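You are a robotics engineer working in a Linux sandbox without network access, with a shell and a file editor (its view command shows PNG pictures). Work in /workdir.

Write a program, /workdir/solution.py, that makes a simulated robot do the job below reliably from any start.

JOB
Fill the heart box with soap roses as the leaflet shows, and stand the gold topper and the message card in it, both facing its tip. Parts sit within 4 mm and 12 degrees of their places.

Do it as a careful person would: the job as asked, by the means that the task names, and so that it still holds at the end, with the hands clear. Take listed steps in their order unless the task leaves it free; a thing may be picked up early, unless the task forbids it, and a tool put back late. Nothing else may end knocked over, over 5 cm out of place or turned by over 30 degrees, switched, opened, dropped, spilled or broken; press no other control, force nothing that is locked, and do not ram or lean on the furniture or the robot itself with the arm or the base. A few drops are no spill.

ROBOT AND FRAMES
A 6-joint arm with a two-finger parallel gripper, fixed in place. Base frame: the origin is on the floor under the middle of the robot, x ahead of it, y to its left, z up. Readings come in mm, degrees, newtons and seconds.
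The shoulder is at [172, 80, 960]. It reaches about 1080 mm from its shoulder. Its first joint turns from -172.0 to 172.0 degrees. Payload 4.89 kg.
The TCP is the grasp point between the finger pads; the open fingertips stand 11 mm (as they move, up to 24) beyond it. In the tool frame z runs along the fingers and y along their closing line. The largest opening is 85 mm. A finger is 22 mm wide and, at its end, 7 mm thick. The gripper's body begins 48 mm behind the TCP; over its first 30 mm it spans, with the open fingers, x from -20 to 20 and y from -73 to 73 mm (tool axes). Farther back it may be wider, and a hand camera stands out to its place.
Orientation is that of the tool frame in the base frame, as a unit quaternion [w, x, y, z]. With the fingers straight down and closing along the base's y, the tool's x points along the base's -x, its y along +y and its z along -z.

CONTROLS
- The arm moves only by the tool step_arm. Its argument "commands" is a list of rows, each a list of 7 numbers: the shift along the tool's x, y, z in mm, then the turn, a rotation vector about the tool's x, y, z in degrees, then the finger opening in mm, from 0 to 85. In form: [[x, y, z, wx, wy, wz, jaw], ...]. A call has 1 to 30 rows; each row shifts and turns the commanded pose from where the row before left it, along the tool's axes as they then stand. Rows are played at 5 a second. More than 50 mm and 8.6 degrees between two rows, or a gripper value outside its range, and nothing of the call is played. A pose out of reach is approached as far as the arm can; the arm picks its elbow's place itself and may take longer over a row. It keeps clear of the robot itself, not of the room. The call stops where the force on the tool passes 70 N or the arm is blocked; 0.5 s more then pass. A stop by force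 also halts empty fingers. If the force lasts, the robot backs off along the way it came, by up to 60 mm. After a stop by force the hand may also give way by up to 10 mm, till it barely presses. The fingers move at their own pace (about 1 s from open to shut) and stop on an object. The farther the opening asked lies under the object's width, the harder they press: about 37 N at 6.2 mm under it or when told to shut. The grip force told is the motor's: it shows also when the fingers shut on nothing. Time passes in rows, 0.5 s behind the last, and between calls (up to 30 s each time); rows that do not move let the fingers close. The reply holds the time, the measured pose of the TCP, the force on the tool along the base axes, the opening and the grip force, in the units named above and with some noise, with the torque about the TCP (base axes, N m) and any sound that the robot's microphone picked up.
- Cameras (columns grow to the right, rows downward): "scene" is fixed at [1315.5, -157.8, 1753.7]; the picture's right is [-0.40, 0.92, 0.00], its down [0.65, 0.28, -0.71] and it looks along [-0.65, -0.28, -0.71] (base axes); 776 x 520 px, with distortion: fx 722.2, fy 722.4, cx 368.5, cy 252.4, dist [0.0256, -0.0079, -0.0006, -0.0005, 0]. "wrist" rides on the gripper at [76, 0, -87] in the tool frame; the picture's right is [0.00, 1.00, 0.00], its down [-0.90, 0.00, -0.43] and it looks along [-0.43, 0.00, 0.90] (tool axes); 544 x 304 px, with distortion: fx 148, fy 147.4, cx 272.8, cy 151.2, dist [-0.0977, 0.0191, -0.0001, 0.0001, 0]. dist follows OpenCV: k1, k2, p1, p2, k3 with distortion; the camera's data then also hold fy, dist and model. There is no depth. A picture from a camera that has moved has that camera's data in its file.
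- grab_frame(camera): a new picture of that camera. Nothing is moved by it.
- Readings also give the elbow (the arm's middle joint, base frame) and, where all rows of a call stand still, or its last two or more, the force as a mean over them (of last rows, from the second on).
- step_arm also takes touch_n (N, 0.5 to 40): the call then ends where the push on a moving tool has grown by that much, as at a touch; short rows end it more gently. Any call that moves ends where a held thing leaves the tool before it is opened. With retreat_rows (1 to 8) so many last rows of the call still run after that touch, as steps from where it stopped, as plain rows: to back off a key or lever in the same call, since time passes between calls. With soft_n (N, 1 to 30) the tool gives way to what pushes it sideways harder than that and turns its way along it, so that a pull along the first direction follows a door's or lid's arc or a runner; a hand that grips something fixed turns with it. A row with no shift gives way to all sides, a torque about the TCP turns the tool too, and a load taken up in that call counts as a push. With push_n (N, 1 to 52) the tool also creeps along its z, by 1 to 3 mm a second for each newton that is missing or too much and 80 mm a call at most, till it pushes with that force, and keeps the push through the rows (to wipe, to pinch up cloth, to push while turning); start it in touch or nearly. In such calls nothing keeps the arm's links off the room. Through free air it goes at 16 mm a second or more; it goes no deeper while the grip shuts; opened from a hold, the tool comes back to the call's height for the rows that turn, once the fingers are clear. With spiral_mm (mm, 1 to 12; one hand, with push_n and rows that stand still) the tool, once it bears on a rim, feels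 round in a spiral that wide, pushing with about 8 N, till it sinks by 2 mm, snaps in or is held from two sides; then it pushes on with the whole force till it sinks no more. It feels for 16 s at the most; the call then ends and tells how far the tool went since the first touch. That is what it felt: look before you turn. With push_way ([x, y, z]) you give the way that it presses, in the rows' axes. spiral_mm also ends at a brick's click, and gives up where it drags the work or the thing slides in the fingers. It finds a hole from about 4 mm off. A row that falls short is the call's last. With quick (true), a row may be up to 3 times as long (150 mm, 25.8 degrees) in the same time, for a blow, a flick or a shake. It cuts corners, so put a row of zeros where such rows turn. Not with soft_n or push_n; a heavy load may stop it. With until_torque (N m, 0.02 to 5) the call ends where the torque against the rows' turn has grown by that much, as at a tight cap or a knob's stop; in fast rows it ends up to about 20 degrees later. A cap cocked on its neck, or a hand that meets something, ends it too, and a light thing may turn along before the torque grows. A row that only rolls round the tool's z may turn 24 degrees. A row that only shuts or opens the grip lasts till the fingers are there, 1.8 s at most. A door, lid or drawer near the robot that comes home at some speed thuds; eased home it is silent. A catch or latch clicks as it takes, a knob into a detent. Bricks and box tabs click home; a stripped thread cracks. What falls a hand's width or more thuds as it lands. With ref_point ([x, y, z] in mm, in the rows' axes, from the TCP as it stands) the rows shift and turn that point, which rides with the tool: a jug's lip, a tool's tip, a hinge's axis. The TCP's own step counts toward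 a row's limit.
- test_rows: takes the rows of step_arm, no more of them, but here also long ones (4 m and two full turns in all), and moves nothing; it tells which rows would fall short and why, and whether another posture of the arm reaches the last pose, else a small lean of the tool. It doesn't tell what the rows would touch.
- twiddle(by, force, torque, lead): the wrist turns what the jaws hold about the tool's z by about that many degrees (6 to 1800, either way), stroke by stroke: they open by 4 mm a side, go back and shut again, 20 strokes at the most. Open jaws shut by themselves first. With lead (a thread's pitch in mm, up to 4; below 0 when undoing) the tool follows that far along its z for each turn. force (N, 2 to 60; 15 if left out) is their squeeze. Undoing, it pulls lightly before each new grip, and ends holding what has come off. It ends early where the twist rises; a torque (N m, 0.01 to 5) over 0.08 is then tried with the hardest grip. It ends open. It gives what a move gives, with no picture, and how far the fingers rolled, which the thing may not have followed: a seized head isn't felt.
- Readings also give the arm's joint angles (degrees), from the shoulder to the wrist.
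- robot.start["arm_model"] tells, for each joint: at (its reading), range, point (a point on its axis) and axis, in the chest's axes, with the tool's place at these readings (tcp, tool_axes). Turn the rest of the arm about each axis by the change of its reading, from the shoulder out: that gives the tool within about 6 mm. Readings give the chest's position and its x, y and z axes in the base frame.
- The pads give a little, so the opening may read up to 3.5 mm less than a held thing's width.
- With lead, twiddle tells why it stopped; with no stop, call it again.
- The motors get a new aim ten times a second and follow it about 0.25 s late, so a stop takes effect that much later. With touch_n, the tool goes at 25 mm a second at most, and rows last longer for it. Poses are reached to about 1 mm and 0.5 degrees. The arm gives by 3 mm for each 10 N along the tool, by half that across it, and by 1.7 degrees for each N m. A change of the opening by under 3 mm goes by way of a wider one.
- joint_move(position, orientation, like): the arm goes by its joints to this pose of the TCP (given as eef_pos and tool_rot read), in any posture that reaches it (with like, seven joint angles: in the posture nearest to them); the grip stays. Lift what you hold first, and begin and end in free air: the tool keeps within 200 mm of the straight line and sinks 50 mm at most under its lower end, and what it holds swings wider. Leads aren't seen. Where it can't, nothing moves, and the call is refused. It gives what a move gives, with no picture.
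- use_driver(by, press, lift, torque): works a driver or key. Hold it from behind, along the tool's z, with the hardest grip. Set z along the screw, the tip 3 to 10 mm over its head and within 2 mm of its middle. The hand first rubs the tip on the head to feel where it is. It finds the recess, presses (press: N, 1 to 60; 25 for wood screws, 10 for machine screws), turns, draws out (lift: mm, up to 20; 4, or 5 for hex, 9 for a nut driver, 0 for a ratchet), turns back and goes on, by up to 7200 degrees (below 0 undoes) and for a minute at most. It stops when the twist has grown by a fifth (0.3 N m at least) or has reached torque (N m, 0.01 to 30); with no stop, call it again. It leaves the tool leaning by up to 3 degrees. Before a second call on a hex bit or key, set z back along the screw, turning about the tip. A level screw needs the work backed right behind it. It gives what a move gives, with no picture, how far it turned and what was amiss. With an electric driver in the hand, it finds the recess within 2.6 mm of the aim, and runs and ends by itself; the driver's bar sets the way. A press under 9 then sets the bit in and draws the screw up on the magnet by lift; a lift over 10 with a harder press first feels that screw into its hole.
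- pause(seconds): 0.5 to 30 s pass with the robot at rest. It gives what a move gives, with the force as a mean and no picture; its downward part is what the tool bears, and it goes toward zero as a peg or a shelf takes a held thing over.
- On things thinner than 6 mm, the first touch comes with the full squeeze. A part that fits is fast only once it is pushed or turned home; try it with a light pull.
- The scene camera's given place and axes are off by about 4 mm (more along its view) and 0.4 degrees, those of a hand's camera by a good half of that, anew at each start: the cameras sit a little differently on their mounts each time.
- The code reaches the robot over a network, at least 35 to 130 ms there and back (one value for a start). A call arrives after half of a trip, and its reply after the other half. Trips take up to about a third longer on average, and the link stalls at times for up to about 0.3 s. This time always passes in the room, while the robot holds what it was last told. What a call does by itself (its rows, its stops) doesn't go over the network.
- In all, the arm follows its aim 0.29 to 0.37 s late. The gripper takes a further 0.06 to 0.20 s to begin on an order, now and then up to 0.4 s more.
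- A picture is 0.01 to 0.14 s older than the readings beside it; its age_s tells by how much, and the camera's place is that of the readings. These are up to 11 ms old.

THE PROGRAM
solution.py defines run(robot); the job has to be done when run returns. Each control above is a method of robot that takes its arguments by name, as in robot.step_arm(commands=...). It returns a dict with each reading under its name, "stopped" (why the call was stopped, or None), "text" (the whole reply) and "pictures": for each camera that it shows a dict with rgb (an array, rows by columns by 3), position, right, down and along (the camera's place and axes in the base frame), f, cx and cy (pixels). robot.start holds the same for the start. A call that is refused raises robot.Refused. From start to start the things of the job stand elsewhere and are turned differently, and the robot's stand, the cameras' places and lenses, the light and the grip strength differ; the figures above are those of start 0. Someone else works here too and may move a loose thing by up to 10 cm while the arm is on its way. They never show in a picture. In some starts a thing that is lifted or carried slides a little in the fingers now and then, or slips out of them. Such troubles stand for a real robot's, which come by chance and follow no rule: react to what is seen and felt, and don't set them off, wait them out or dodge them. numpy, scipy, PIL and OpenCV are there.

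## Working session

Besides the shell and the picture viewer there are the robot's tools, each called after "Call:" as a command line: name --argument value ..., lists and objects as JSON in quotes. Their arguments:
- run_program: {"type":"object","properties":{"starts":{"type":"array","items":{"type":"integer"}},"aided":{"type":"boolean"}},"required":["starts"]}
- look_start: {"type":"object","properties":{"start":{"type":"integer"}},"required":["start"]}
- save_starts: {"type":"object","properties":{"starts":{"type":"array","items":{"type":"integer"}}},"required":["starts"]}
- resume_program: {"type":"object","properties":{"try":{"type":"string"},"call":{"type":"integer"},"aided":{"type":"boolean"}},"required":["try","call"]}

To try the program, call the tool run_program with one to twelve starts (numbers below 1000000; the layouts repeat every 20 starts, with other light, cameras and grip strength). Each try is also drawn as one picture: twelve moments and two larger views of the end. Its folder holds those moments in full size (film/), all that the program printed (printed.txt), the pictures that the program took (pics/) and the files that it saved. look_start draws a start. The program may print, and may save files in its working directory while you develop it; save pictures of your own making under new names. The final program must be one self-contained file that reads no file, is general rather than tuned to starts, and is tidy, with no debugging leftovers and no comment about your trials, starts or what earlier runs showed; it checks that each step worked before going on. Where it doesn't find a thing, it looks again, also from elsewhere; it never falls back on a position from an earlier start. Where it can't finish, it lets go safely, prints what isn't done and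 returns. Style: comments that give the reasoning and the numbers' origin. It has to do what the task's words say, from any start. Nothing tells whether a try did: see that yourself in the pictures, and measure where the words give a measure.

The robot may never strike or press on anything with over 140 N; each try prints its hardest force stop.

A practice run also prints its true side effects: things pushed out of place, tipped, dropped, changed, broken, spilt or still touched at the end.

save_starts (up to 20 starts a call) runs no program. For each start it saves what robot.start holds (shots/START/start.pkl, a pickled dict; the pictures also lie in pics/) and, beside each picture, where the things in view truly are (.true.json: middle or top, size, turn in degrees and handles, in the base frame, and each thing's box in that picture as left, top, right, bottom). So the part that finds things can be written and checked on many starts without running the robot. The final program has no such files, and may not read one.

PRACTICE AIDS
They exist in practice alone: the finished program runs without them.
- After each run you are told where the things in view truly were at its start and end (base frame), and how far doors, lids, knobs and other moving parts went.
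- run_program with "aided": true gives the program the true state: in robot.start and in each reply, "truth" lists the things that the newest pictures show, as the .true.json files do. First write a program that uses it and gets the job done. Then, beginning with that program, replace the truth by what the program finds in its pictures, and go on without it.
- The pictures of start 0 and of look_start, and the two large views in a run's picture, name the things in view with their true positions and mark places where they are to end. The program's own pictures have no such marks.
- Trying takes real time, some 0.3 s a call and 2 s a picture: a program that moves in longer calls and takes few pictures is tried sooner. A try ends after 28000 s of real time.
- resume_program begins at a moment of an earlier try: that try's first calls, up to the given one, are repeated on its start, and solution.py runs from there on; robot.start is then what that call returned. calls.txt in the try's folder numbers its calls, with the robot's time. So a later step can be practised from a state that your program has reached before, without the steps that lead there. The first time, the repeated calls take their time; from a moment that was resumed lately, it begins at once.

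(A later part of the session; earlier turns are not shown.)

```bash
cd /workdir && cat p3.py
```

```text
# ---------------------------------------------------------------------------- the arm

class Trouble(Exception):
    """A step didn't work."""


class Slipped(Trouble):
    """The part is no longer in the fingers."""


CAMERA = np.array([76.0, 0.0, -87.0])  # in the tool frame


def hand(yaw, lean=0.0):
    """The hand pointing down with its camera toward yaw. A positive lean tips it toward the
    camera's side, so that the camera sees more of what hangs under the fingers."""
    upright = np.stack([heading(yaw), -heading(yaw + 90), -UP], 1)
    return Rotation.from_matrix(upright) * Rotation.from_rotvec([0, -np.radians(lean), 0])


def hand_points():
    """Points 6 to 12 mm apart throughout the hand, opened for a rose, in the tool frame."""
    blocks = [((-11, 11), (23, 31), (-17, 22)),      # a pad
              ((-19, 19), (23, 53), (-40, -17)),     # its knuckle
              ((-20, 20), (0, 73), (-90, -40)),      # the links
              ((-58, 38), (0, 38), (-130, -88)),     # the body
              ((-50, 50), (0, 50), (-220, -130)),    # the wrist
              ((64, 100), (0, 15), (-125, -86))]     # the camera
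    half = np.array([point for block in blocks for point in itertools.product(
        *(np.linspace(low, high, min(int((high - low) / 6) + 2, 9)) for low, high in block))])
    return np.vstack([half, half * (1, -1, 1)])


class Arm:
    """Moves to poses in the base frame. step_arm adds its rows to the pose last commanded,
    so that pose (aim) is kept here beside the measured one."""

    def __init__(self, robot):
        self.robot, self.jaw = robot, 85.0
        self.read(robot.start)
        self.aim, self.aim_turn = self.place, self.turn

    def read(self, reply):
        w, x, y, z = reply["tool_rot"]
        self.place, self.turn = np.array(reply["eef_pos"], float), Rotation.from_quat([x, y, z, w])
        self.width = reply["gripper_width"]
        self.force, self.torque = np.array(reply["ft_force"]), np.array(reply["torque"])

    def point(self, in_tool):
        return self.place + self.turn.apply(in_tool)

    def in_tool(self, point):
        return self.turn.inv().apply(point - self.place)

    def rows(self, place, turn, step):
        """Equal rows from the aim to a pose, within the limits of 50 mm and 8.6 degrees."""
        shift, twist = place - self.aim, (self.aim_turn.inv() * turn).as_rotvec()
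        count = int(max(np.linalg.norm(shift) / step, np.degrees(np.linalg.norm(twist)) / 8)) + 1
        turns = self.aim_turn * Rotation.from_rotvec(np.outer(np.arange(count) / count, twist))
        return [[*row.tolist(), *np.degrees(twist / count).tolist(), self.jaw]
                for row in turns.inv().apply(shift / count)]

    def reaches(self, place, turn):
        reply = self.robot.test_rows(commands=self.rows(place, turn, 400)[:30])
        return "every row is in reach" in reply["text"]

    def move(self, place=None, turn=None, jaw=None, step=45.0, rest=0, **options):
        """One straight move, then `rest` still rows. Returns why it stopped early, or None."""
        place = self.aim if place is None else place
        turn = self.aim_turn if turn is None else turn
        self.jaw = self.jaw if jaw is None else float(jaw)
        rows = self.rows(place, turn, step) + [[0.0] * 6 + [self.jaw]] * rest
        for first in range(0, len(rows), 30):
            reply = self.robot.step_arm(commands=rows[first:first + 30], **options)
            self.read(reply)
            log('   mv %.1f' % reply['time_s'], place.round(1), (self.place - place).round(1), 'w', self.width, reply['grip_force'], reply['ft_force'], reply['torque'], str(reply['stopped'])[:45])  # dbg
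            if reply["stopped"]:
                self.aim, self.aim_turn = self.place, self.turn
                if "left the tool" in reply["stopped"]:
                    raise Slipped("it slipped out of the fingers")
                return reply["stopped"]
        # A row out of reach ends a call without a stop. Otherwise the arm is within 5 mm.
        if np.linalg.norm(self.place - place) > 9 or (self.turn.inv() * turn).magnitude() > 0.04:
            log(reply['text'])  # dbg
            self.aim, self.aim_turn = self.place, self.turn
            return "fell short"
        self.aim, self.aim_turn = place, turn
        return None

    def go(self, place=None, turn=None, **options):
        """A move through free air, which nothing should stop."""
        place = self.aim if place is None else place
        turn = self.aim_turn if turn is None else turn
        stopped = self.move(place, turn, **options)
        if stopped == "fell short":  # or the aim was out of step, which that has mended
            stopped = self.move(place, turn, **options)
        if stopped:
            raise Trouble(f"the arm {stopped}")

    def rise(self, z, **options):
        if self.aim[2] < z - 1:
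            self.go(np.r_[self.aim[:2], z], **options)

    def travel(self, place, turn, height, **options):
        """Up to a height, across, and down to a pose."""
        self.rise(height)
        over = np.r_[place[:2], max(height, place[2])]
        # The wrist can't turn the camera through the side that faces away from the robot.
        side = bearing(place)
        before, after = (wrap(yaw_of(t.apply([1, 0, 0])) - side) for t in (self.aim_turn, turn))
        if abs(after - before) > 170:
            self.go((self.aim + over) / 2, hand(side + (before + after) / 2))
        if over[2] > place[2] + 1:
            self.go(over, turn)
        self.go(place, turn, **options)

    def settle(self, in_tool, goal, tolerance):
        """Brings a point of the tool to a goal nearby, unless it touches something. The joints
        stick and leave 1 to 3 mm of error, which the readings show, so it is commanded away."""
        for _ in range(6):
            error = goal - self.point(in_tool)
            if (np.linalg.norm(error * (1, 1, 0.3)) < tolerance
                    or self.move(self.aim + error * 0.85, step=3, rest=1, touch_n=5)):
                return

    def give_way(self):
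        """Yields a little to the twist and the side load on a part that binds in a slit."""
        self.go(rest=3)  # still rows give the load as a mean
        print('binds', self.force, self.torque)  # dbg
        twist = np.radians(np.clip(5 * self.torque[2], -1, 1))
        self.go(self.aim + np.r_[np.clip(0.3 * self.force[:2], -1, 1), 0],
                Rotation.from_rotvec(twist * UP) * self.aim_turn, rest=1)

    def draw_out(self, length):
        """Lifts a gripped part out of its holder. The board is loose and would come along with
        a part that binds, so the pull is kept to 3 N."""
        top = self.aim[2] + length
        for _ in range(6):
            if not self.move(np.r_[self.aim[:2], top], step=3, touch_n=3):
                return
            self.give_way()
        raise Trouble("it is stuck in its holder")

    def lower(self, depth, force, step):
        """Goes down until it touches with this force. Returns whether it did."""
        return bool(self.move(self.aim - depth * UP, step=step, touch_n=force))


def bearing(place):
    """The heading from a place to the robot. With the camera on that side the hand leans away
    from the robot, which lengthens its reach, and keeps off whatever stands behind the work."""
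    return yaw_of(SHOULDER - place)


@dataclass
class Held:
    """A part in the fingers, in the tool frame. Where it slides, it swings about the pads."""
    pivot: np.ndarray  # where the pads hold it
    foot: np.ndarray   # the middle of its lower end
    mark: np.ndarray   # the point of that end which the camera sees
    width: float       # the opening at which it was gripped
    home: np.ndarray   # where its foot stood, in the base frame
    home_turn: Rotation  # how the hand was turned there
    home_depth: float  # how deep it stood there

    @property
    def axis(self):
        return unit(self.foot - self.pivot)

    def swing(self, start, end):
        """Swings it by the turn from one direction to another."""
        arms = np.array([self.foot, self.mark]) - self.pivot
        self.foot, self.mark = self.pivot + turn_between(start, end).apply(arms)

    def swing_to(self, eye, ray):
        """Swings it until its mark lies on a ray from the camera."""
        arm, to_pivot = self.mark - self.pivot, self.pivot - eye
        beyond = np.sqrt(max(arm @ arm - to_pivot @ to_pivot + (ray @ to_pivot) ** 2, 0))
        self.swing(arm, ray * (ray @ to_pivot + beyond) - to_pivot)

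    def lengthen(self, by):
        shift = self.axis * by
        self.foot, self.mark = self.foot + shift, self.mark + shift


def angle_between(a, b):
    return np.degrees(np.arccos(np.clip(unit(a) @ unit(b), -1, 1)))


def turn_between(a, b):
    """The smallest turn that takes one direction to another."""
    axis = np.cross(unit(a), unit(b))
    sine = np.linalg.norm(axis)
    return Rotation.from_rotvec(axis * np.arctan2(sine, unit(a) @ unit(b)) / max(sine, 1e-9))
```

```bash
cd /workdir && sed -n 280,530p p4.py
```

```text
    def measure_held(self, view, line):
        """Finds the held part's mark against the foam, and so how the part hangs. Returns
        whether it showed."""
        arm, held = self.arm, self.held
        root = held.mark - (held.foot - held.pivot)
        pixel = find_end(view, arm.point(root), arm.point(held.mark), line)
        dbg_crop(view, view.pixels(arm.point(held.mark)), (0, 0) if pixel is None else pixel)  # dbg
        if pixel is None:
            return False
        eye, behind = arm.in_tool(np.array([view.eye, view.on_level(pixel, self.foam)[0]]))
        before = held.foot  # dbg
        held.swing_to(eye, unit(behind - eye))
        log('  foot moved', (held.foot - before).round(2))  # dbg
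        return True

    def upright(self, turn):
        """The hand's turn, tipped so that a part that has swung is upright."""
        tilt = turn_between(turn.apply(self.held.axis), -UP).as_rotvec()
        angle = np.degrees(np.linalg.norm(tilt))
        return turn if angle < 2 else Rotation.from_rotvec(tilt * min(1, MOST_TILT / angle)) * turn

    def offer(self, point, mouth, turn, tolerance):
        """Aims a point of the held part at a mouth and lowers it by up to 7 mm past it, gently
        enough not to shift it in the fingers (13 N do). Returns how deep it went."""
        arm = self.arm

        def height():
            return arm.point(point)[2] - mouth[2]

        if height() > 12:  # it hovers: across first, then down between the roses
            arm.go(mouth + height() * UP - turn.apply(point) + arm.aim - arm.place, turn)
            arm.lower(height() - 5, force=5, step=5)
        arm.settle(point, mouth + 2.5 * UP, tolerance)
        log('  aimed', (arm.point(point) - mouth).round(2))  # dbg
        if height() < 8:  # else something is in its way
            arm.lower(height() + 7, force=4, step=1.5)
        self.check_grip()
        log('  offered', (arm.point(point) - mouth).round(1))  # dbg
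        return -height()

    def enter(self, aim, tolerance, probes, enough):
        """Gets the held part's mark into a mouth, by more than `enough` mm. aim() takes a look,
        measures the part and returns the mouth and the hand's turn. After a miss it looks again,
        then also tries the probes, which are offsets in the box's frame. Returns whether it
        went in."""
        for attempt, probe in enumerate([(0, 0)] * 2 + probes):
            if attempt < 2 or attempt % 4 == 0:
                mouth, turn = aim()
            sunk = self.offer(self.held.mark, Frame(mouth, self.box.yaw).at(probe), turn, tolerance)
            if sunk > enough:
                if attempt: print('enter', len(self.filled), 'try', attempt)  # dbg
                return True
            if -14 < sunk < -0.5:  # it met the foam early, so it has slid down in the fingers
                self.held.lengthen(-sunk)
            self.arm.rise(self.arm.aim[2] + 3 + max(sunk, 0), step=5)
        return False

    def push_home(self, floor):
        """Lowers a part that has entered until its foot is on this level, yielding where it
        binds. Returns by how much it falls short."""
        arm = self.arm
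        for force, step in ((6, 2.5), (10, 1.5), (10, 1.5)):
            arm.lower(arm.point(self.held.foot)[2] - floor + 2, force, step)
            short = arm.point(self.held.foot)[2] - floor
            if short < 2:
                break
            arm.give_way()
        self.check_grip()
        log('  short', round(short, 1))  # dbg
        tilt = angle_between(self.held.home_turn.apply(self.held.axis), -UP)  # dbg
        if abs(short) > 1.5 or tilt > 5: print('seat', len(self.filled), 'short %.1f swung %.1f' % (short, tilt))  # dbg
        return short

    def release(self, jaw):
        self.arm.go(jaw=jaw, rest=1)
        self.held = None
        self.arm.rise(self.arm.aim[2] + FINGER_REACH + 12, step=12)

    def press_home(self, hole):
        """Presses a loose part down with the shut fingertips. Returns whether they feel its
        top where it belongs."""
        arm, top = self.arm, self.top_at(hole)
        turn = hand(self.box.yaw + self.camera_side(0, 180))
        arm.travel(top + (FINGER_REACH + 30) * UP, turn, self.travel_height(), jaw=0)
        arm.lower(34, force=9, step=1.5)
        proud = arm.place[2] - FINGER_REACH - top[2]
        print('pressed', round(proud, 1))  # dbg
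        arm.rise(arm.aim[2] + 15, step=8)
        return abs(proud) < 3

    def leave_seated(self, hole, depth, jaw):
        """Pushes home a part that has entered its hole, and lets go. Where it stops shorter than
        a swing in the fingers explains, it is checked by a press from above."""
        short = self.push_home(self.foam - depth)
        self.release(jaw)
        if abs(short) > 2.5 and not self.press_home(hole):
            raise Trouble("it isn't seated")
        self.filled.add(hole)

    # ------------------------------------------------------------------------ roses

    def sight_rose(self, rose, turn):
        """Corrects a rose's place from above it. Returns whether it is still there."""
        # From this height the fingers clear the card too, should the board have been moved.
        place = np.r_[rose.top[:2], self.foam + CARD_TOP + FINGER_REACH + 6]
        self.arm.travel(place, turn, place[2], jaw=ROSE_OPEN, rest=1)
        view = self.look()
        if rose.colour == "white":  # it stands in a grid with its neighbours
            shifts = [seen.top - other.top for seen in find_roses(view, rose.top, 95)
                      for other in self.stock if apart(seen.top, other.top) < 10]
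            if len(shifts) < 2:
                return False
            rose.top = rose.top + np.median(shifts, 0)
            return is_white_rose(view, rose.top)
        for seen in find_roses(view, rose.top, 12):
            if seen.colour == rose.colour:
                rose.top = seen.top
                log('  rose', rose.top.round(1))  # dbg
                return True
        return False

    def rose_grip(self, rose, yaw):
        """The TCP's place: level with the head's top, shifted so that the leaning pads are
        centred on the head 11 mm lower, where it is widest."""
        return rose.top + 11 * np.tan(np.radians(ROSE_LEAN)) * heading(yaw)

    def pick_rose(self, colour, place_yaw):
        stock = [rose for rose in self.stock if rose.colour == colour]
        if not stock:
            raise Trouble(f"no {colour} rose was found")
        rose = min(stock, key=lambda rose: apart(rose.top, self.box.origin))
        self.stock.remove(rose)

        def merit(yaw):  # 8 mm of room is enough; beyond that, less turning is better
            room = self.clearance(self.rose_grip(rose, yaw), hand(yaw, ROSE_LEAN), self.obstacles())
            return min(room, 8) - 0.01 * abs(wrap(yaw - place_yaw))

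        yaws = sorted(place_yaw + np.arange(-60, 61, 15), key=merit, reverse=True)
        yaw = next((yaw for yaw in yaws
                    if self.arm.reaches(self.rose_grip(rose, yaw), hand(yaw, ROSE_LEAN))), None)
        if yaw is None:
            raise Trouble(f"a {colour} rose is out of reach")
        turn = hand(yaw, ROSE_LEAN)
        log('pick', colour, rose.top.round(), yaw, merit(yaw))  # dbg
        if not self.sight_rose(rose, turn):
            raise Trouble(f"the {colour} rose isn't where it was")
        self.grip(self.rose_grip(rose, yaw), turn, ROSE_GRIP, (32, 39), FINGER_REACH + 6)
        tip = rose.top - (HEAD_HEIGHT + STEM_LENGTH) * UP
        self.take(rose.top - 11 * UP, tip, tip, STEM_LENGTH)

    def aim_stem(self, hole, side, lean, line):
        """Hovers where the camera sees the stem's tip against bare foam, 20 mm short of the hole,
        and measures both. side: the camera's heading in the box's frame."""
        for _ in range(3):
            turn = hand(self.box.yaw + side, lean)
            backdrop = self.box.at(hole) - 20 * heading(self.box.yaw + side)
            if hole == TOPPER_HOLE:  # there a rose stands in that place
                backdrop = self.box.at(np.add(hole, (0, -14)))
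            sight = turn.apply(self.held.mark - CAMERA)
            self.carry(backdrop + sight * HOVER / sight[2], turn)
            view = self.look()
            found = {} if self.box_has_moved(view) else self.follow_box(view)
            if hole in found:
                # A rose can roll until its head hides the stem; the flat topper can't.
                if not self.measure_held(view, line) and hole != TOPPER_HOLE:
                    raise Trouble("it has turned in the fingers")
                log('  hole', found[hole].round(2), (found[hole] - self.box.at(hole)).round(2), len(found))  # dbg
                return (found[hole] + self.box.at(hole)) / 2, self.upright(turn)
            print('HOLE NOT SEEN', hole, len(found))  # dbg
            self.find_box_again()
        raise Trouble("its hole wasn't seen")

    def check_hang(self):
        if angle_between(self.held.axis, ROSE_AXIS) > MOST_TILT + 6:  # its hole allows 6 degrees
            raise Trouble("it hangs askew in the fingers")

    def plant_rose(self, hole):
        def aim():
            self.check_hang()
            mouth, turn = self.aim_stem(hole, side, ROSE_LEAN, STEM)
            self.check_hang()
            return mouth, turn

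        # On a diagonal of the grid the fingers have room between the neighbouring heads.
        side = self.camera_side(45, 135, 225, 315)
        stray = self.find_stray(PARTS[hole]) if hole in self.begun else None
        if stray:
            self.pick_stray(*stray)
        else:
            if hole in self.begun:  # it may have dropped back into a rack
                self.survey()
            self.begun.add(hole)
            self.pick_rose(PARTS[hole], self.box.yaw + side)
        if not self.enter(aim, 0.6, ROUND_PROBES, 4):
            raise Trouble("it wouldn't go in")
        self.leave_seated(hole, STEM_LENGTH, ROSE_RELEASE)

    # ------------------------------------------------------------------------ stray roses

    def ground(self, place):
        """The level of the foam, the rack or the board under a place."""
        on_rack = any(abs(rack.local(place)).max() < RACK_SIZE / 2 for rack in self.racks)
        return self.foam + (0 if self.in_box(place) else RACK_TOP if on_rack else BOARD_TOP)

    def seek_head(self, colour, around, offsets, height, reach, cell):
        """Seeks a stray head near a frame's origin, looking down from several points of that
        frame. Returns how well it fits, its middle and the views."""
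        views = []
        for offset in offsets:
            with suppress(Trouble):
                view = self.look_down_on(around.at(offset), height)
                if view.pixels(around.origin)[1] > 20:  # at the end of its reach the hand leans
                    views.append(view)
        if len(views) < 2:
            raise Trouble("the places to look from are out of reach")
        standing = [rose.top for rose in self.stock] + [self.top_at(hole) for hole in self.filled]
        scale = views[0].lens[0, 0] / height
        marks = [stray_marks(view, colour, standing, self.racks, scale) for view in views]
        plan = Plan(views[0], around, reach, cell)
        # It lies near the box or a rack, not on the leaflet, and not where something stands.
        cells = np.moveaxis(plan.points, -1, 0)
        allowed = np.any([apart(cells, near.origin) < 160 for near in [self.box, *self.racks]], 0)
        for top, radius in self.obstacles():
            allowed &= apart(cells, top) > radius + 4
        fit, head = find_head(views, marks, plan, allowed)
        print('  head', colour, round(float(fit), 2), head)  # dbg
        return fit, head, views

    def find_stray(self, colour):
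        """Seeks a rose that is neither in the stock nor in its hole, first all over the board,
        then from close by. Returns the middle of its head and its stem's direction, or None."""
        self.arm.go(jaw=85)
        around = Frame(self.box.origin, self.box.yaw + self.camera_side(90, -90))
        fit, head, _ = self.seek_head(colour, around, [(0, -160), (0, 0), (0, 160)], 340, 420, 3)
        if fit > 0.2:  # no view from the far side, where the leaflet stands
            around = Frame(np.r_[head[:2], self.foam], around.yaw)
            fit, head, views = self.seek_head(
                colour, around, [(55, 70), (10, 0), (55, -70), (105, 0)], 230, 60, 1)
        if fit < 0.3:  # a head gives 0.7 in plain view, and half that behind the card
            return None
        axis = find_stem(views, head, 0.0 if self.in_box(head) else -0.3)
        # Seen along its axis, a head shows its rim, which is 6 mm from its middle.
        head = head + 6 * axis[2] ** 2 * axis
        return np.r_[head[:2], max(head[2], self.ground(head) + HEAD_HEIGHT / 2)], axis

    def stray_grips(self, head, axis):
        """Poses in which to grip a rose that lies about, best first, with their merits. The best
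        leave the hand 2 mm of room and hold the rose most nearly as if it stood."""
        things = [(top, radius) for top, radius in self.obstacles() + self.edges()
                  if apart(top, head) < 200]
```

```bash
cd /workdir && ls runs/023_start53 runs/023_start53/film && cat runs/023_start53/printed.txt | cut -c1-200 | tail -20; grep -n "card\|slipped" runs/023_start53/log.txt | head -30
```

```text
runs/023_start53:
calls.txt
ends.png
film
film.png
log.txt
pics
printed.txt
solution.py

runs/023_start53/film:
00_0s.png
01_37s.png
02_74s.png
03_96s.png
04_135s.png
05_193s.png
06_272s.png
07_382s.png
08_525s.png
09_614s.png
10_690s.png
11_794s.png
binds [ 0.6 -4.5 -0.5] [-0.17 -0.03  0.  ]
binds [ 1.4 -0.6  0.8] [-0.03 -0.01 -0.01]
binds [1.5 0.  1.5] [0.01 0.05 0.01]
binds [ 0.8 -0.1  0.7] [0.   0.02 0.01]
seat 2 short 3.1 swung 13.7
pressed -0.2
seat 6 short 0.1 swung 5.1
the card: it slipped out of the fingers
The box is filled as the leaflet shows.
518:the card: it slipped out of the fingers
566:  card at [-10.13 -83.7 ] -5.7
569:  card at [-12.5  -83.45] -5.8
572:  card at [-14.16 -84.08] -6.2
575:  card at [-14.93 -84.17] -6.7
578:  card at [-18.49 -84.2 ] -6.9
581:  card at [-20.04 -83.79] -7.1
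584:  card at [-20.38 -83.09] -12.0
585:  card in after 6 [-1.14 -0.13  0.  ]
```

```bash
cd /workdir && sed -n 495,620p runs/023_start53/log.txt | cut -c1-190
```

```text
   mv 617.2 [ 501.5 -388.1  837.5] [-0.   1.5 -1.9] w 35.3 18.6 [-0.2, 0.4, -0.1] [-0.01, -0.01, -0.02] None
  offered [-1.   0.3 -7.5]
   mv 619.4 [ 501.5 -388.1  821. ] [0.2 1.1 0.1] w 35.3 18.5 [-0.2, 2.0, 5.1] [0.05, 0.03, 0.02] None
  short 0.0
   mv 621.0 [ 501.5 -388.1  821. ] [ 0.3  1.3 -1.9] w 43.8 0.0 [0.3, 0.6, -0.5] [0.03, 0.0, -0.04] None
   mv 622.6 [ 501.5 -388.1  857. ] [ 0.6  2.3 -1.1] w 43.8 0.1 [0.2, 1.0, 0.2] [0.01, -0.03, -0.04] None
   mv 623.9 [ 501.5 -388.1  921.9] [ 1.   2.2 -1.9] w 43.8 0.0 [-0.4, -0.6, -0.3] [0.0, 0.03, 0.02] None
   mv 626.5 [ 502.5 -542.8 1035. ] [-0.2 -0.6 -2.6] w 43.8 0.1 [0.8, 0.5, 0.4] [0.02, -0.01, -0.02] None
  box again 0.47 16 [-1.69 -1.65  0.  ] -0.4 from before [1.69 1.65 0.  ] 0.74
   mv 630.8 [ 300.  -438.4  925. ] [-0.8  3.3 -3.9] w 43.8 0.1 [0.1, -1.0, 1.0] [0.0, 0.03, 0.05] None
  holder score 0.81 Frame(origin=array([ 283.71, -380.4 ,  761.85]), yaw=-177.0)
   mv 634.0 [ 300.  -438.4  925. ] [-0.8  3.3 -3.8] w 85.3 0.1 [0.3, 0.4, -0.2] [0.0, -0.03, 0.0] None
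   mv 636.3 [ 283.4 -331.6  924.1] [ 0.2  0.3 -0.6] w 85.3 0.0 [-0.2, -0.6, 0.6] [-0.02, 0.01, -0.02] None
  message 0.96 1.218
   mv 639.6 [ 283.7 -380.4  921.9] [ 1.3  1.2 -1.1] w 85.3 0.1 [0.1, 0.0, 1.2] [0.02, -0.02, -0.01] None
   mv 641.3 [ 283.7 -380.4  912.9] [ 1.5  1.4 -1.3] w 29.4 0.1 [0.6, -0.1, -0.1] [-0.03, -0.01, 0.02] None
   mv 642.6 [ 283.7 -380.4  897.9] [ 1.7  0.9 -1. ] w 29.4 0.1 [-0.1, -0.1, 0.0] [-0.01, 0.0, 0.0] None
   mv 643.8 [ 282.3 -381.2  898.7] [ 1.5  0.4 -0.4] w 29.4 0.0 [-0.4, 0.3, 0.1] [0.01, -0.01, 0.03] None
   mv 646.0 [ 282.3 -381.2  868.7] [ 0.9  1.4 -1.1] w 29.4 0.1 [-1.2, 1.1, 0.2] [0.01, 0.01, -0.01] None
   mv 648.2 [ 282.3 -381.2  868.7] [ 0.9  1.4 -1.1] w 1.5 23.9 [-0.5, -1.1, -0.7] [-0.03, -0.04, 0.0] None
   mv 650.4 [ 282.3 -381.2  886.7] [ 1.3  0.6 -1.2] w 1.5 24.1 [0.3, -0.9, 0.1] [-0.05, 0.01, -0.01] None
   mv 651.6 [ 282.3 -381.2  958.6] [3.1 3.7 0.1] w 0.1 24.6 [0.5, 0.3, 0.9] [-0.05, 0.0, 0.04] None
   mv 652.4 [ 580.7 -563.6  958.6] [-294.8  186.     0. ] w 0.1 24.9 [-0.7, -0.9, -0.8] [0.04, -0.03, 0.02] stopped in row 1: the held thing left the too
the card: it slipped out of the fingers
TROUBLE at [ 285.9 -377.6  958.6] [ 283.71 -379.76  747.85]
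   mv 653.7 [ 285.9 -377.6  958.6] [-0.3  0.2  0.4] w 0.1 24.5 [-0.6, -0.4, 0.4] [-0.01, -0.02, 0.0] None
   mv 657.4 [ 505.  -541.1 1035. ] [ 1.7 -0.9  0.5] w 0.1 25.2 [-0.6, -0.7, -1.1] [0.0, 0.04, -0.01] None
  box again 0.47 16 [ 0.21 -0.1   0.  ] -0.4 from before [-0.21  0.1   0.  ] 0.01
   mv 661.2 [ 505.  -541.1 1035. ] [ 1.7 -0.8  0.5] w 85.0 0.1 [0.3, -0.5, 1.0] [0.01, -0.04, -0.01] None
   mv 663.3 [ 504.6 -515.7  944.1] [ 0.2 -1.  -0.1] w 85.0 0.1 [-0.4, -0.6, 0.3] [0.0, 0.0, -0.03] None
  message 0.96 1.016
   mv 665.6 [ 504.8 -541.  1035. ] [-1.2 -0.6  0.3] w 85.0 0.1 [-0.1, 0.4, -0.6] [-0.03, -0.01, -0.02] None
   mv 670.8 [ 312.3 -444.1  925. ] [-1.3  1.  -0.2] w 85.0 0.0 [-0.2, 0.4, 0.0] [0.0, 0.01, -0.01] None
  holder score 0.81 Frame(origin=array([ 285.87, -380.38,  761.85]), yaw=-177.0)
   mv 675.9 [ 777.7 -419.6  925. ] [-1.3 -0.1  0.9] w 85.0 0.1 [0.6, -0.1, 0.3] [-0.03, -0.04, 0.04] None
  holder score 0.43 Frame(origin=array([ 734.58, -379.55,  761.85]), yaw=-113.0)
  topper score 0.64 Frame(origin=array([ 733.58, -380.05,  843.85]), yaw=-178.0)
stock yy Frame(origin=array([ 285.87, -380.38,  761.85]), yaw=-179.40000000000003) Frame(origin=array([ 733.58, -380.05,  843.85]), yaw=-178.0)
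   mv 681.0 [ 300.2 -438.4  925. ] [-0.1  4.3  2.2] w 85.0 0.0 [-0.9, -0.3, -0.3] [0.0, -0.02, 0.01] None
  holder score 0.83 Frame(origin=array([ 284.87, -380.38,  761.85]), yaw=-184.0)
   mv 683.8 [ 300.2 -438.4  925. ] [-0.   4.3  2.2] w 85.0 0.1 [-0.1, 0.4, -0.4] [0.03, -0.01, 0.04] None
   mv 686.1 [ 284.5 -331.6  924.1] [0.1 0.2 1.3] w 85.0 0.0 [0.2, -0.3, -0.2] [0.02, 0.0, -0.04] None
  message 0.96 1.231
   mv 689.5 [ 284.9 -380.4  921.9] [-0.4 -0.4 -0.7] w 85.0 0.0 [0.1, 0.2, -0.7] [0.06, 0.0, -0.01] None
   mv 691.2 [ 284.9 -380.4  912.9] [-0.3 -0.1 -0.3] w 30.0 0.1 [-0.5, -0.5, 0.1] [-0.01, 0.02, 0.03] None
   mv 692.4 [ 284.9 -380.4  897.9] [ 0.  -0.6 -0.7] w 30.0 0.1 [-0.2, -0.2, -0.1] [0.02, 0.01, 0.02] None
   mv 694.6 [ 284.9 -380.4  867.9] [-0.7  0.2 -0.3] w 30.0 0.1 [0.0, -0.7, -0.1] [0.01, 0.0, 0.0] None
   mv 696.8 [ 284.9 -380.4  867.9] [-0.7  0.2 -0.3] w 1.7 24.4 [0.0, 0.6, 1.1] [0.02, -0.02, 0.01] None
   mv 699.0 [ 284.9 -380.4  885.9] [-0.2  0.7 -0.3] w 1.7 23.6 [0.1, 0.8, 0.1] [0.0, 0.0, -0.01] None
   mv 700.2 [ 284.9 -380.4  958.6] [-3.1 -0.  -0.3] w 1.7 23.9 [0.0, -0.6, -0.7] [0.0, -0.01, -0.02] None
   mv 702.6 [ 580.5 -563.7  958.6] [0.4 1.7 0.8] w 1.7 23.4 [0.3, -0.4, -0.4] [-0.01, -0.01, 0.01] None
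   mv 704.0 [ 580.5 -563.7  948.6] [0.3 1.5 1.7] w 1.7 24.0 [0.6, 0.4, 0.1] [-0.01, -0.02, 0.0] None
  moved? 0.457 0.457
  slot [-20.   20.5] -0.15 -0.06 0.58
   mv 705.8 [ 580.5 -563.7  958.6] [0.1 1.3 1.9] w 1.7 24.2 [-0.5, 0.4, 0.0] [-0.01, 0.02, -0.01] None
   mv 707.0 [ 512.8 -559.4  958.6] [-2.7  0.7 -1.7] w 1.7 23.9 [-1.0, -0.6, -0.4] [0.02, 0.0, -0.01] None
   mv 708.4 [ 512.8 -559.4  948.6] [-2.6 -0.3 -0.5] w 1.7 24.3 [-0.6, -0.2, 1.0] [0.0, -0.01, 0.0] None
  body 0.819
  foot moved [ 0.65 -0.15 -0.  ]
   mv 709.8 [ 497.9 -564.1  950.4] [-1.7  0.3 -0. ] w 1.7 24.3 [0.0, 0.0, 0.2] [0.01, 0.0, -0.01] None
   mv 712.0 [ 497.9 -564.1  920.3] [1.2 0.9 0.7] w 1.7 23.6 [0.2, -0.1, -0.8] [0.06, 0.01, 0.02] None
   mv 713.5 [ 495.  -565.2  917.6] [1.3 1.3 0.8] w 1.7 23.6 [0.2, 0.2, -0.3] [0.02, 0.01, -0.02] None
   mv 714.7 [ 494.4 -565.7  917.1] [1.9 0.  1.2] w 1.7 23.8 [0.6, -0.4, 0.0] [-0.03, 0.02, -0.02] None
   mv 715.9 [ 493.9 -564.7  916.7] [ 0.9 -0.8  1.8] w 1.7 23.7 [0.8, 0.3, -0.9] [-0.02, 0.01, -0.01] None
   mv 717.1 [ 494.6 -563.9  916.1] [0.4 0.2 1.2] w 1.7 23.4 [0.0, -0.5, 0.0] [0.0, -0.03, -0.01] None
   mv 718.2 [ 495.1 -564.6  916.5] [ 0.4 -0.1  0.7] w 1.7 23.9 [0.0, 0.1, -1.0] [-0.02, -0.01, -0.02] None
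  aimed [-0.14 -0.18  1.9 ]
   mv 720.3 [ 495.1 -564.6  907.6] [ 0.5 -0.   2.1] w 1.7 24.1 [-0.5, -0.3, 1.8] [0.0, -0.08, 0.0] None
  offered [ 0.4 -0.3 -5.6]
   mv 721.3 [ 493.6 -564.6  907.6] [ 1.1 -0.1  2. ] w 1.7 23.8 [1.1, -0.1, 3.7] [-0.01, -0.25, -0.02] None
   mv 722.6 [ 493.6 -564.6  903.6] [ 0.7 -0.2  6. ] w 1.7 24.0 [-0.4, 0.2, 0.8] [0.03, 0.01, 0.0] stopped in row 3: the force on the tool chang
  card at [-10.13 -83.7 ] -5.7
   mv 723.6 [ 492.8 -564.8  909.6] [0.4 0.1 0.1] w 1.7 23.8 [0.6, -0.2, 1.3] [0.01, 0.0, -0.01] None
   mv 725.1 [ 492.8 -564.8  905.6] [0.1 0.  3.9] w 1.7 23.5 [0.3, 0.0, 0.2] [-0.03, -0.03, -0.01] stopped in row 3: the force on the tool chang
  card at [-12.5  -83.45] -5.8
   mv 726.1 [ 491.4 -564.8  909.5] [-0.5 -0.3 -0.4] w 1.7 24.0 [0.0, -0.4, -0.3] [0.0, 0.04, 0.0] None
   mv 727.5 [ 491.4 -564.8  905.5] [-0.4 -0.4  3.6] w 1.7 24.2 [-0.4, -0.1, 1.1] [0.0, -0.05, 0.01] stopped in row 3: the force on the tool chang
  card at [-14.16 -84.08] -6.2
   mv 728.5 [ 489.5 -565.2  909.1] [ 0.9 -0.6 -0.3] w 1.7 23.7 [0.1, 0.7, 2.3] [0.03, -0.13, 0.01] None
   mv 730.0 [ 489.5 -565.2  905.1] [-0.  -0.1  3.5] w 1.7 24.0 [-0.4, 0.4, 1.8] [-0.02, -0.04, 0.04] stopped in row 3: the force on the tool chang
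  card at [-14.93 -84.17] -6.7
   mv 731.0 [ 488.  -565.3  908.6] [-0.7 -0.4 -0.1] w 1.7 24.3 [0.9, -0.9, -1.0] [-0.04, 0.0, 0.0] None
   mv 732.4 [ 488.  -565.3  904.6] [-0.6 -0.3  3.8] w 1.7 24.0 [-0.5, -0.2, 1.6] [-0.05, -0.04, -0.03] stopped in row 3: the force on the tool chang
  card at [-18.49 -84.2 ] -6.9
   mv 733.5 [ 485.9 -565.6  908.4] [-0.1  0.5  0. ] w 1.7 24.1 [1.0, -0.9, -0.7] [-0.01, 0.0, -0.01] None
   mv 734.9 [ 485.9 -565.6  904.4] [-0.3  0.4  3.8] w 1.7 24.4 [-0.8, 0.5, 0.5] [-0.03, -0.03, -0.01] stopped in row 3: the force on the tool chang
  card at [-20.04 -83.79] -7.1
   mv 735.9 [ 484.1 -565.2  908.2] [0.2 0.  0. ] w 1.7 24.0 [0.4, 0.0, 0.3] [-0.01, -0.01, -0.02] None
   mv 737.3 [ 484.1 -565.2  904.2] [ 1.4  0.7 -0.9] w 1.7 23.4 [-0.3, -0.1, -0.3] [0.02, 0.01, 0.0] None
  card at [-20.38 -83.09] -12.0
  card in after 6 [-1.14 -0.13  0.  ]
   mv 739.6 [ 504.6 -564.9  906.1] [ 0.1 -0.3 -0.6] w 1.7 23.6 [0.5, 0.4, 1.6] [0.04, 0.04, 0.02] None
   mv 742.0 [ 504.6 -564.9  886.2] [1.1 0.4 1.5] w 1.7 24.2 [-1.0, 0.4, 4.4] [0.02, 0.09, 0.0] None
  short 0.1
   mv 743.6 [ 504.6 -564.9  886.2] [ 1.   0.3 -0.7] w 30.2 0.1 [-0.3, 1.2, -1.0] [0.01, 0.01, 0.0] None
   mv 745.2 [ 504.6 -564.9  922.2] [ 1.2 -0.6 -1.5] w 30.2 0.0 [0.1, -0.3, 0.4] [0.0, 0.01, -0.01] None
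   mv 748.0 [ 779.8 -417.9  925. ] [-2.2  0.4  0.1] w 30.2 0.1 [0.4, 0.1, 0.2] [0.02, -0.03, 0.0] None
  holder score 0.42 Frame(origin=array([ 734.58, -381.05,  761.85]), yaw=-113.0)
  topper score 0.62 Frame(origin=array([ 733.58, -380.05,  843.85]), yaw=-179.0)
   mv 751.5 [ 729.6 -380.1  921.9] [ 0.3 -0.4 -0.6] w 30.2 0.1 [-0.3, 0.4, -0.6] [-0.02, -0.03, 0.01] None
   mv 752.5 [ 729.6 -380.1  892.9] [-0.5 -0.6 -2.1] w 30.2 0.0 [-0.4, 0.5, -0.7] [-0.01, -0.03, -0.02] None
   mv 753.8 [ 729.6 -380.1  879.9] [-0.8 -0.4 -1. ] w 30.2 0.1 [0.3, 0.3, -0.2] [0.0, 0.02, 0.01] None
   mv 756.0 [ 729.6 -380.1  847.9] [ 0.4 -0.4  0.4] w 30.2 0.0 [-0.1, -0.1, 0.0] [0.0, 0.04, 0.01] None
   mv 758.0 [ 729.6 -380.1  847.9] [-0.7 -0.3  0.4] w 2.6 26.1 [0.6, 0.4, -0.2] [0.0, -0.04, -0.02] None
   mv 760.6 [ 729.6 -380.1  871.9] [ 0.2  0.5 -1.2] w 2.6 25.5 [0.2, -0.4, 0.3] [0.04, 0.01, -0.01] None
   mv 762.0 [ 729.6 -380.1 1002.3] [-1.9  1.9  1. ] w 2.6 26.2 [-0.7, -0.5, 0.5] [-0.02, 0.01, 0.0] None
   mv 764.6 [ 386.9 -584.5 1002.3] [-3.6 -1.5 -0.5] w 2.6 25.8 [-0.2, 0.9, 0.1] [0.02, -0.01, -0.01] None
   mv 766.2 [ 386.9 -584.5  925.3] [ 1.4 -0.3 -0.3] w 2.6 25.4 [-0.6, 0.1, -0.4] [-0.05, 0.0, -0.03] None
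  moved? 0.279 0.281
  body 0.415
  foot moved [-1.43 -1.18  0.5 ]
  hole [ 414.55 -570.97  793.85] [ 0.  0. -0.] 1
   mv 768.0 [ 407.2 -569.9  925.3] [-0.5 -0.3  0.9] w 2.6 25.7 [-0.5, -0.3, 0.2] [-0.01, 0.04, 0.03] None
   mv 770.2 [ 407.2 -569.9  894.4] [ 1.3  0.9 -1.6] w 2.6 26.1 [-0.1, 1.0, 0.8] [0.0, 0.02, -0.02] None
   mv 771.4 [ 407.  -571.2  894.4] [ 0.9  0.8 -1.7] w 2.6 25.5 [0.0, 0.3, -0.4] [-0.01, 0.0, 0.02] None
  aimed [-0.41  0.16  2.42]
   mv 773.6 [ 407.  -571.2  885. ] [-0.   1.  -2.4] w 2.6 25.7 [0.1, -0.5, 0.6] [0.0, -0.13, -0.04] None
  offered [-0.9  0.4 -7.7]
   mv 775.8 [ 407.  -571.2  868.6] [ 0.5  0.1 -0.4] w 2.6 26.1 [-1.2, 1.7, 5.1] [0.1, 0.03, 0.05] None
  short -0.1
   mv 777.4 [ 407.  -571.2  868.6] [ 0.3  0.3 -2.3] w 30.1 0.0 [0.1, -1.1, 0.0] [0.0, -0.03, -0.03] None
   mv 779.0 [ 407.  -571.2  904.6] [ 0.5  0.6 -1.5] w 30.1 0.0 [-0.5, -0.2, 0.2] [-0.02, -0.04, 0.0] None
   mv 780.2 [ 407.  -571.2  921.9] [ 0.2  0.9 -2. ] w 30.1 0.0 [1.2, 0.3, -0.1] [-0.01, -0.01, 0.01] None
   mv 783.8 [ 504.1 -542.2 1035. ] [-0.4  1.5 -0.8] w 30.1 0.1 [-0.4, 0.5, -1.0] [-0.02, 0.0, -0.01] None
  box again 0.43 15 [-0.14 -0.87  0.  ] -0.4 from before [0.14 0.87 0.  ] -0.09
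   mv 786.9 [ 504.1 -542.2 1035. ] [-0.4  1.5 -0.9] w 84.7 0.1 [0.4, 0.4, -0.3] [0.02, 0.0, 0.01] None
```

View /workdir/runs/023_start53/film.png

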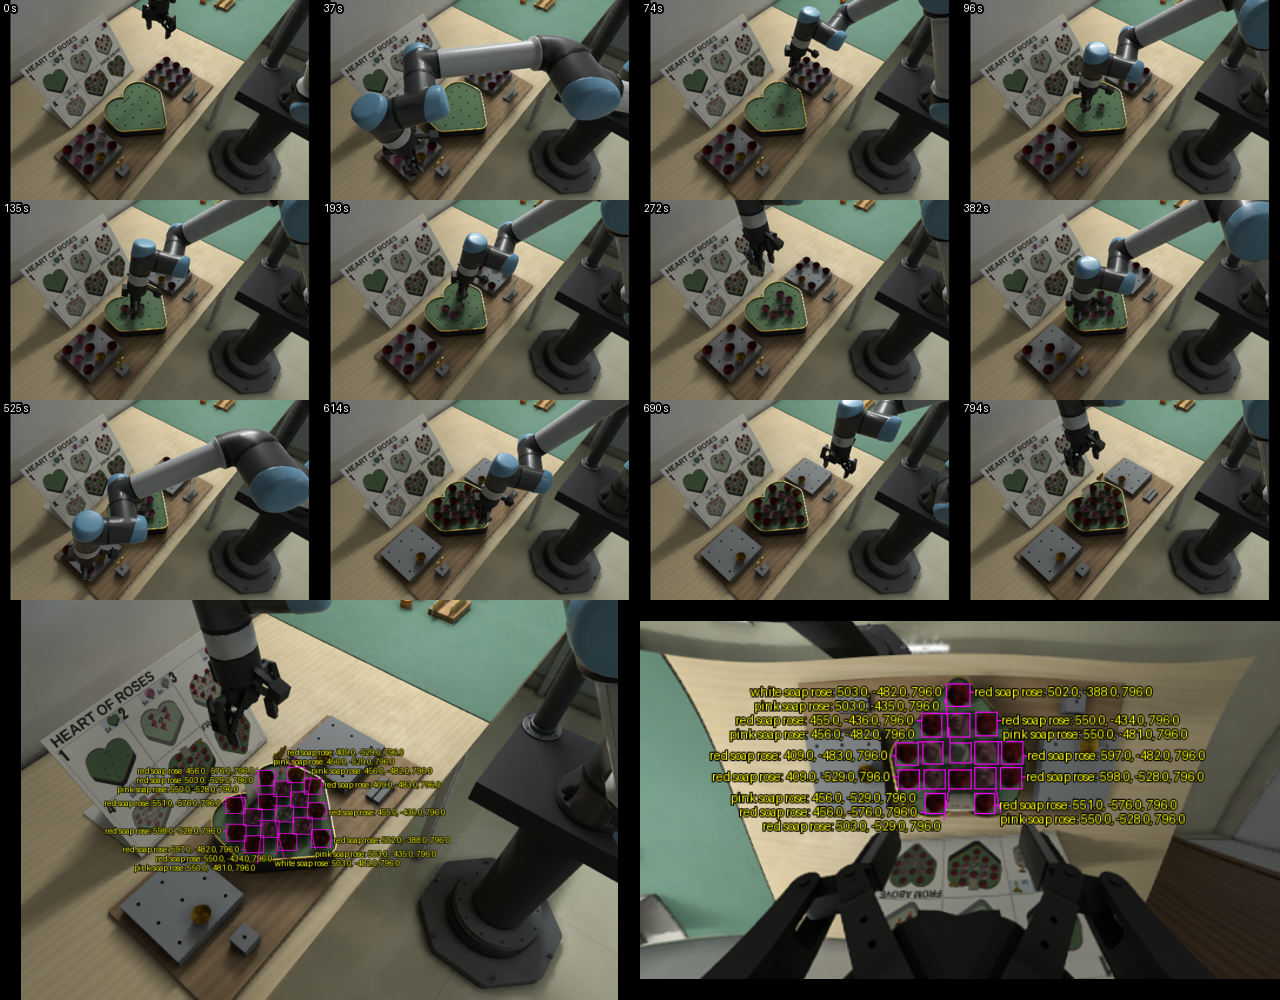

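```bash
cd /workdir && cat runs/023_start44/printed.txt | cut -c1-200 | tail -40; grep -n "the card\|card in\|short\|slot \|foot moved\|offered\|message\|pressed" runs/023_start44/log.txt | tail -110 | cut -c1-150
```

```text
MISSING Counter({'white': 1})
MISSING Counter({'white': 1})
MISSING Counter({'white': 1})
the white rose +0 mm across and +0 mm toward the tip: no white rose was found
binds [0.4 0.4 0. ] [0.02 0.   0.03]
binds [-0.5 -1.4  0.8] [-0.03 -0.02 -0.01]
binds [ 0.6 -0.4  0.2] [-0.06  0.01 -0.03]
seat 0 short 6.4 swung 4.3
pressed -0.0
seat 11 short 0.4 swung 6.9
the card: it wouldn't go in
binds [-0.4  1.7 -0.1] [ 0.04  0.02 -0.03]
binds [-0.5 -0.5  0.1] [-0.04 -0.02  0.  ]
binds [ 0.4 -0.6 -0.1] [0.   0.04 0.  ]
seat 16 short 4.3 swung 0.4
The box is filled as the leaflet shows.
332:  foot moved [-0.66  0.16  0.15]
340:  offered [ 0.5 -0.1 -7.6]
342:  short 0.0
359:  foot moved [-1.14 -0.89  0.23]
366:  offered [ 0.1  0.2 -6.6]
368:  short 0.1
386:  foot moved [-1.5   4.39  0.06]
396:  offered [ 0.3 -0.  -5.4]
398:  short 0.4
399:seat 11 short 0.4 swung 6.9
417:  foot moved [-0.37 -0.78  0.07]
424:  offered [ 0.9 -1.  -6.8]
426:  short -0.1
442:  foot moved [-0.79 -0.38  0.17]
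449:  offered [ 0.4 -0.1 -6.1]
451:  short -0.1
468:  foot moved [-0.32 -0.5   0.07]
477:  offered [ 0.2 -0.3 -6.9]
479:  short -0.2
496:  foot moved [-0.08 -0.22  0.02]
503:  offered [ 0.3 -0.4 -7.3]
505:  short -0.1
515:  message 0.96 1.158
526:  slot [-21.5  20.5] -0.6 -0.07 0.37
531:  foot moved [-0.01 -0.19 -0.  ]
542:  offered [-0.7  0.2 -2.5]
548:  slot [-21.  19.] 0.06 0.02 0.51
553:  foot moved [-0.01  0.3   0.  ]
560:  offered [ 0.2 -0.4 -2.7]
564:  offered [ 0.2 -1.2 -2.7]
574:  offered [ 0.2  0.3 -2.8]
580:  slot [-19.5  21.1] 0.05 -0.57 0.49
585:  foot moved [-0.   -0.76 -0.  ]
596:  offered [ 0.2 -0.5 -2.3]
604:  offered [ 0.1 -0.6 -1.9]
610:  offered [ 0.1 -0.1 -2.2]
620:  offered [ 0.4 -0.3 -2. ]
626:  slot [-21.1  20. ] 0.29 -0.5 0.45
631:  foot moved [0.29 0.29 0.  ]
642:  offered [ 0.9 -0.8 -2.3]
648:  offered [-0.4 -0.4 -2.5]
658:  offered [ 0.9 -0.1 -2.3]
664:  offered [-0.1 -0.1 -2.6]
670:  slot [-20.5  20.5] 0.38 -0.22 0.5
675:  foot moved [-0.29 -0.34 -0.  ]
681:  offered [ 0.2 -0.2 -2.2]
691:  offered [ 0.3 -0.8 -2.3]
697:  slot [-21.   20.5] -0.14 -0.43 0.45
702:  foot moved [-0.31 -0.28 -0.  ]
713:  offered [ 0.4 -0.2 -2.2]
719:  slot [-20.9  21. ] -0.08 -0.34 0.39
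724:  foot moved [0.01 0.13 0.  ]
735:  offered [-0.7  0.5 -2.6]
740:  offered [-0.2  0.4 -2.4]
747:  offered [-0.1 -0.9 -2.3]
753:  slot [-19.5  21. ] -0.08 -0.08 0.42
758:  foot moved [-0.58  0.22  0.  ]
764:  offered [-0.   0.2 -2.3]
774:  offered [ 0.6  0.5 -2.1]
782:  offered [-0.4 -1.  -2.4]
791:  offered [-0.2 -1.1 -2.3]
797:  slot [-21.  19.] 0.0 -0.19 0.53
802:  foot moved [-0.33 -0.06 -0.  ]
808:  offered [-0.6 -0.8 -2.3]
818:  offered [-0.5 -0.8 -1.9]
828:  offered [-0.3 -0.1 -2. ]
835:  offered [ 0.8 -0.2 -2.2]
841:  slot [-20.  21.] 0.29 0.08 0.45
846:  foot moved [-0.3   0.01 -0.  ]
856:  offered [ 0.2 -0.1 -1.8]
865:  offered [ 0.3 -0.2 -2.1]
871:  slot [-21.   19.5] -0.42 0.04 0.37
876:  foot moved [-0.6   0.19 -0.  ]
887:  offered [ 0.5 -0.4 -2.2]
893:  slot [-19.6  20.5] 0.04 -0.29 0.49
898:  foot moved [0.27 0.01 0.  ]
907:  offered [-0.2  0.2 -2.1]
912:  offered [ 0.5 -0.7 -2.1]
922:  offered [-0.1 -0.4 -2.2]
928:  slot [-20.5  18.5] 0.14 -0.66 0.44
933:  foot moved [ 0.01 -0.05 -0.  ]
939:  offered [ 0.  -0.1 -2.3]
947:  offered [ 0.3 -0.4 -2.4]
953:  offered [ 0.   0.3 -2.6]
959:  offered [ 0.2 -0.2 -2.4]
965:  slot [-19.5  21. ] -0.13 -0.49 0.49
970:  foot moved [0.31 0.13 0.  ]
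978:  offered [ 0.9  0.7 -1.7]
984:  offered [ 0.2  0.1 -1.9]
990:  offered [-0.2  0.4 -2.1]
1000:  offered [ 0.6  0.7 -2. ]
1006:  slot [-21.  20.] -0.0 0.15 0.51
1011:  foot moved [-0.29 -0.15 -0.  ]
1021:  offered [-0.5  0.3 -2.4]
1031:  offered [-0.4  0.1 -2.2]
1033:the card: it wouldn't go in
1044:  offered [-0.9 -0.2 -7. ]
1057:  short 4.3
1058:seat 16 short 4.3 swung 0.4
1067:  message 0.96 1.015
1079:  message 0.96 1.162
1092:  slot [-20.  21.] 0.73 0.23 0.48
1097:  foot moved [ 0.2 -0.1 -0. ]
1103:  offered [-0.8 -0.2 -5.7]
1122:  card in after 5 [-0.99 -0.26 -0.01]
1125:  short 0.0
1145:  foot moved [-0.88 -1.31  0.3 ]
1152:  offered [ 1.2  0.1 -6.1]
1154:  short 0.3
1162:  message 0.96 1.148
```

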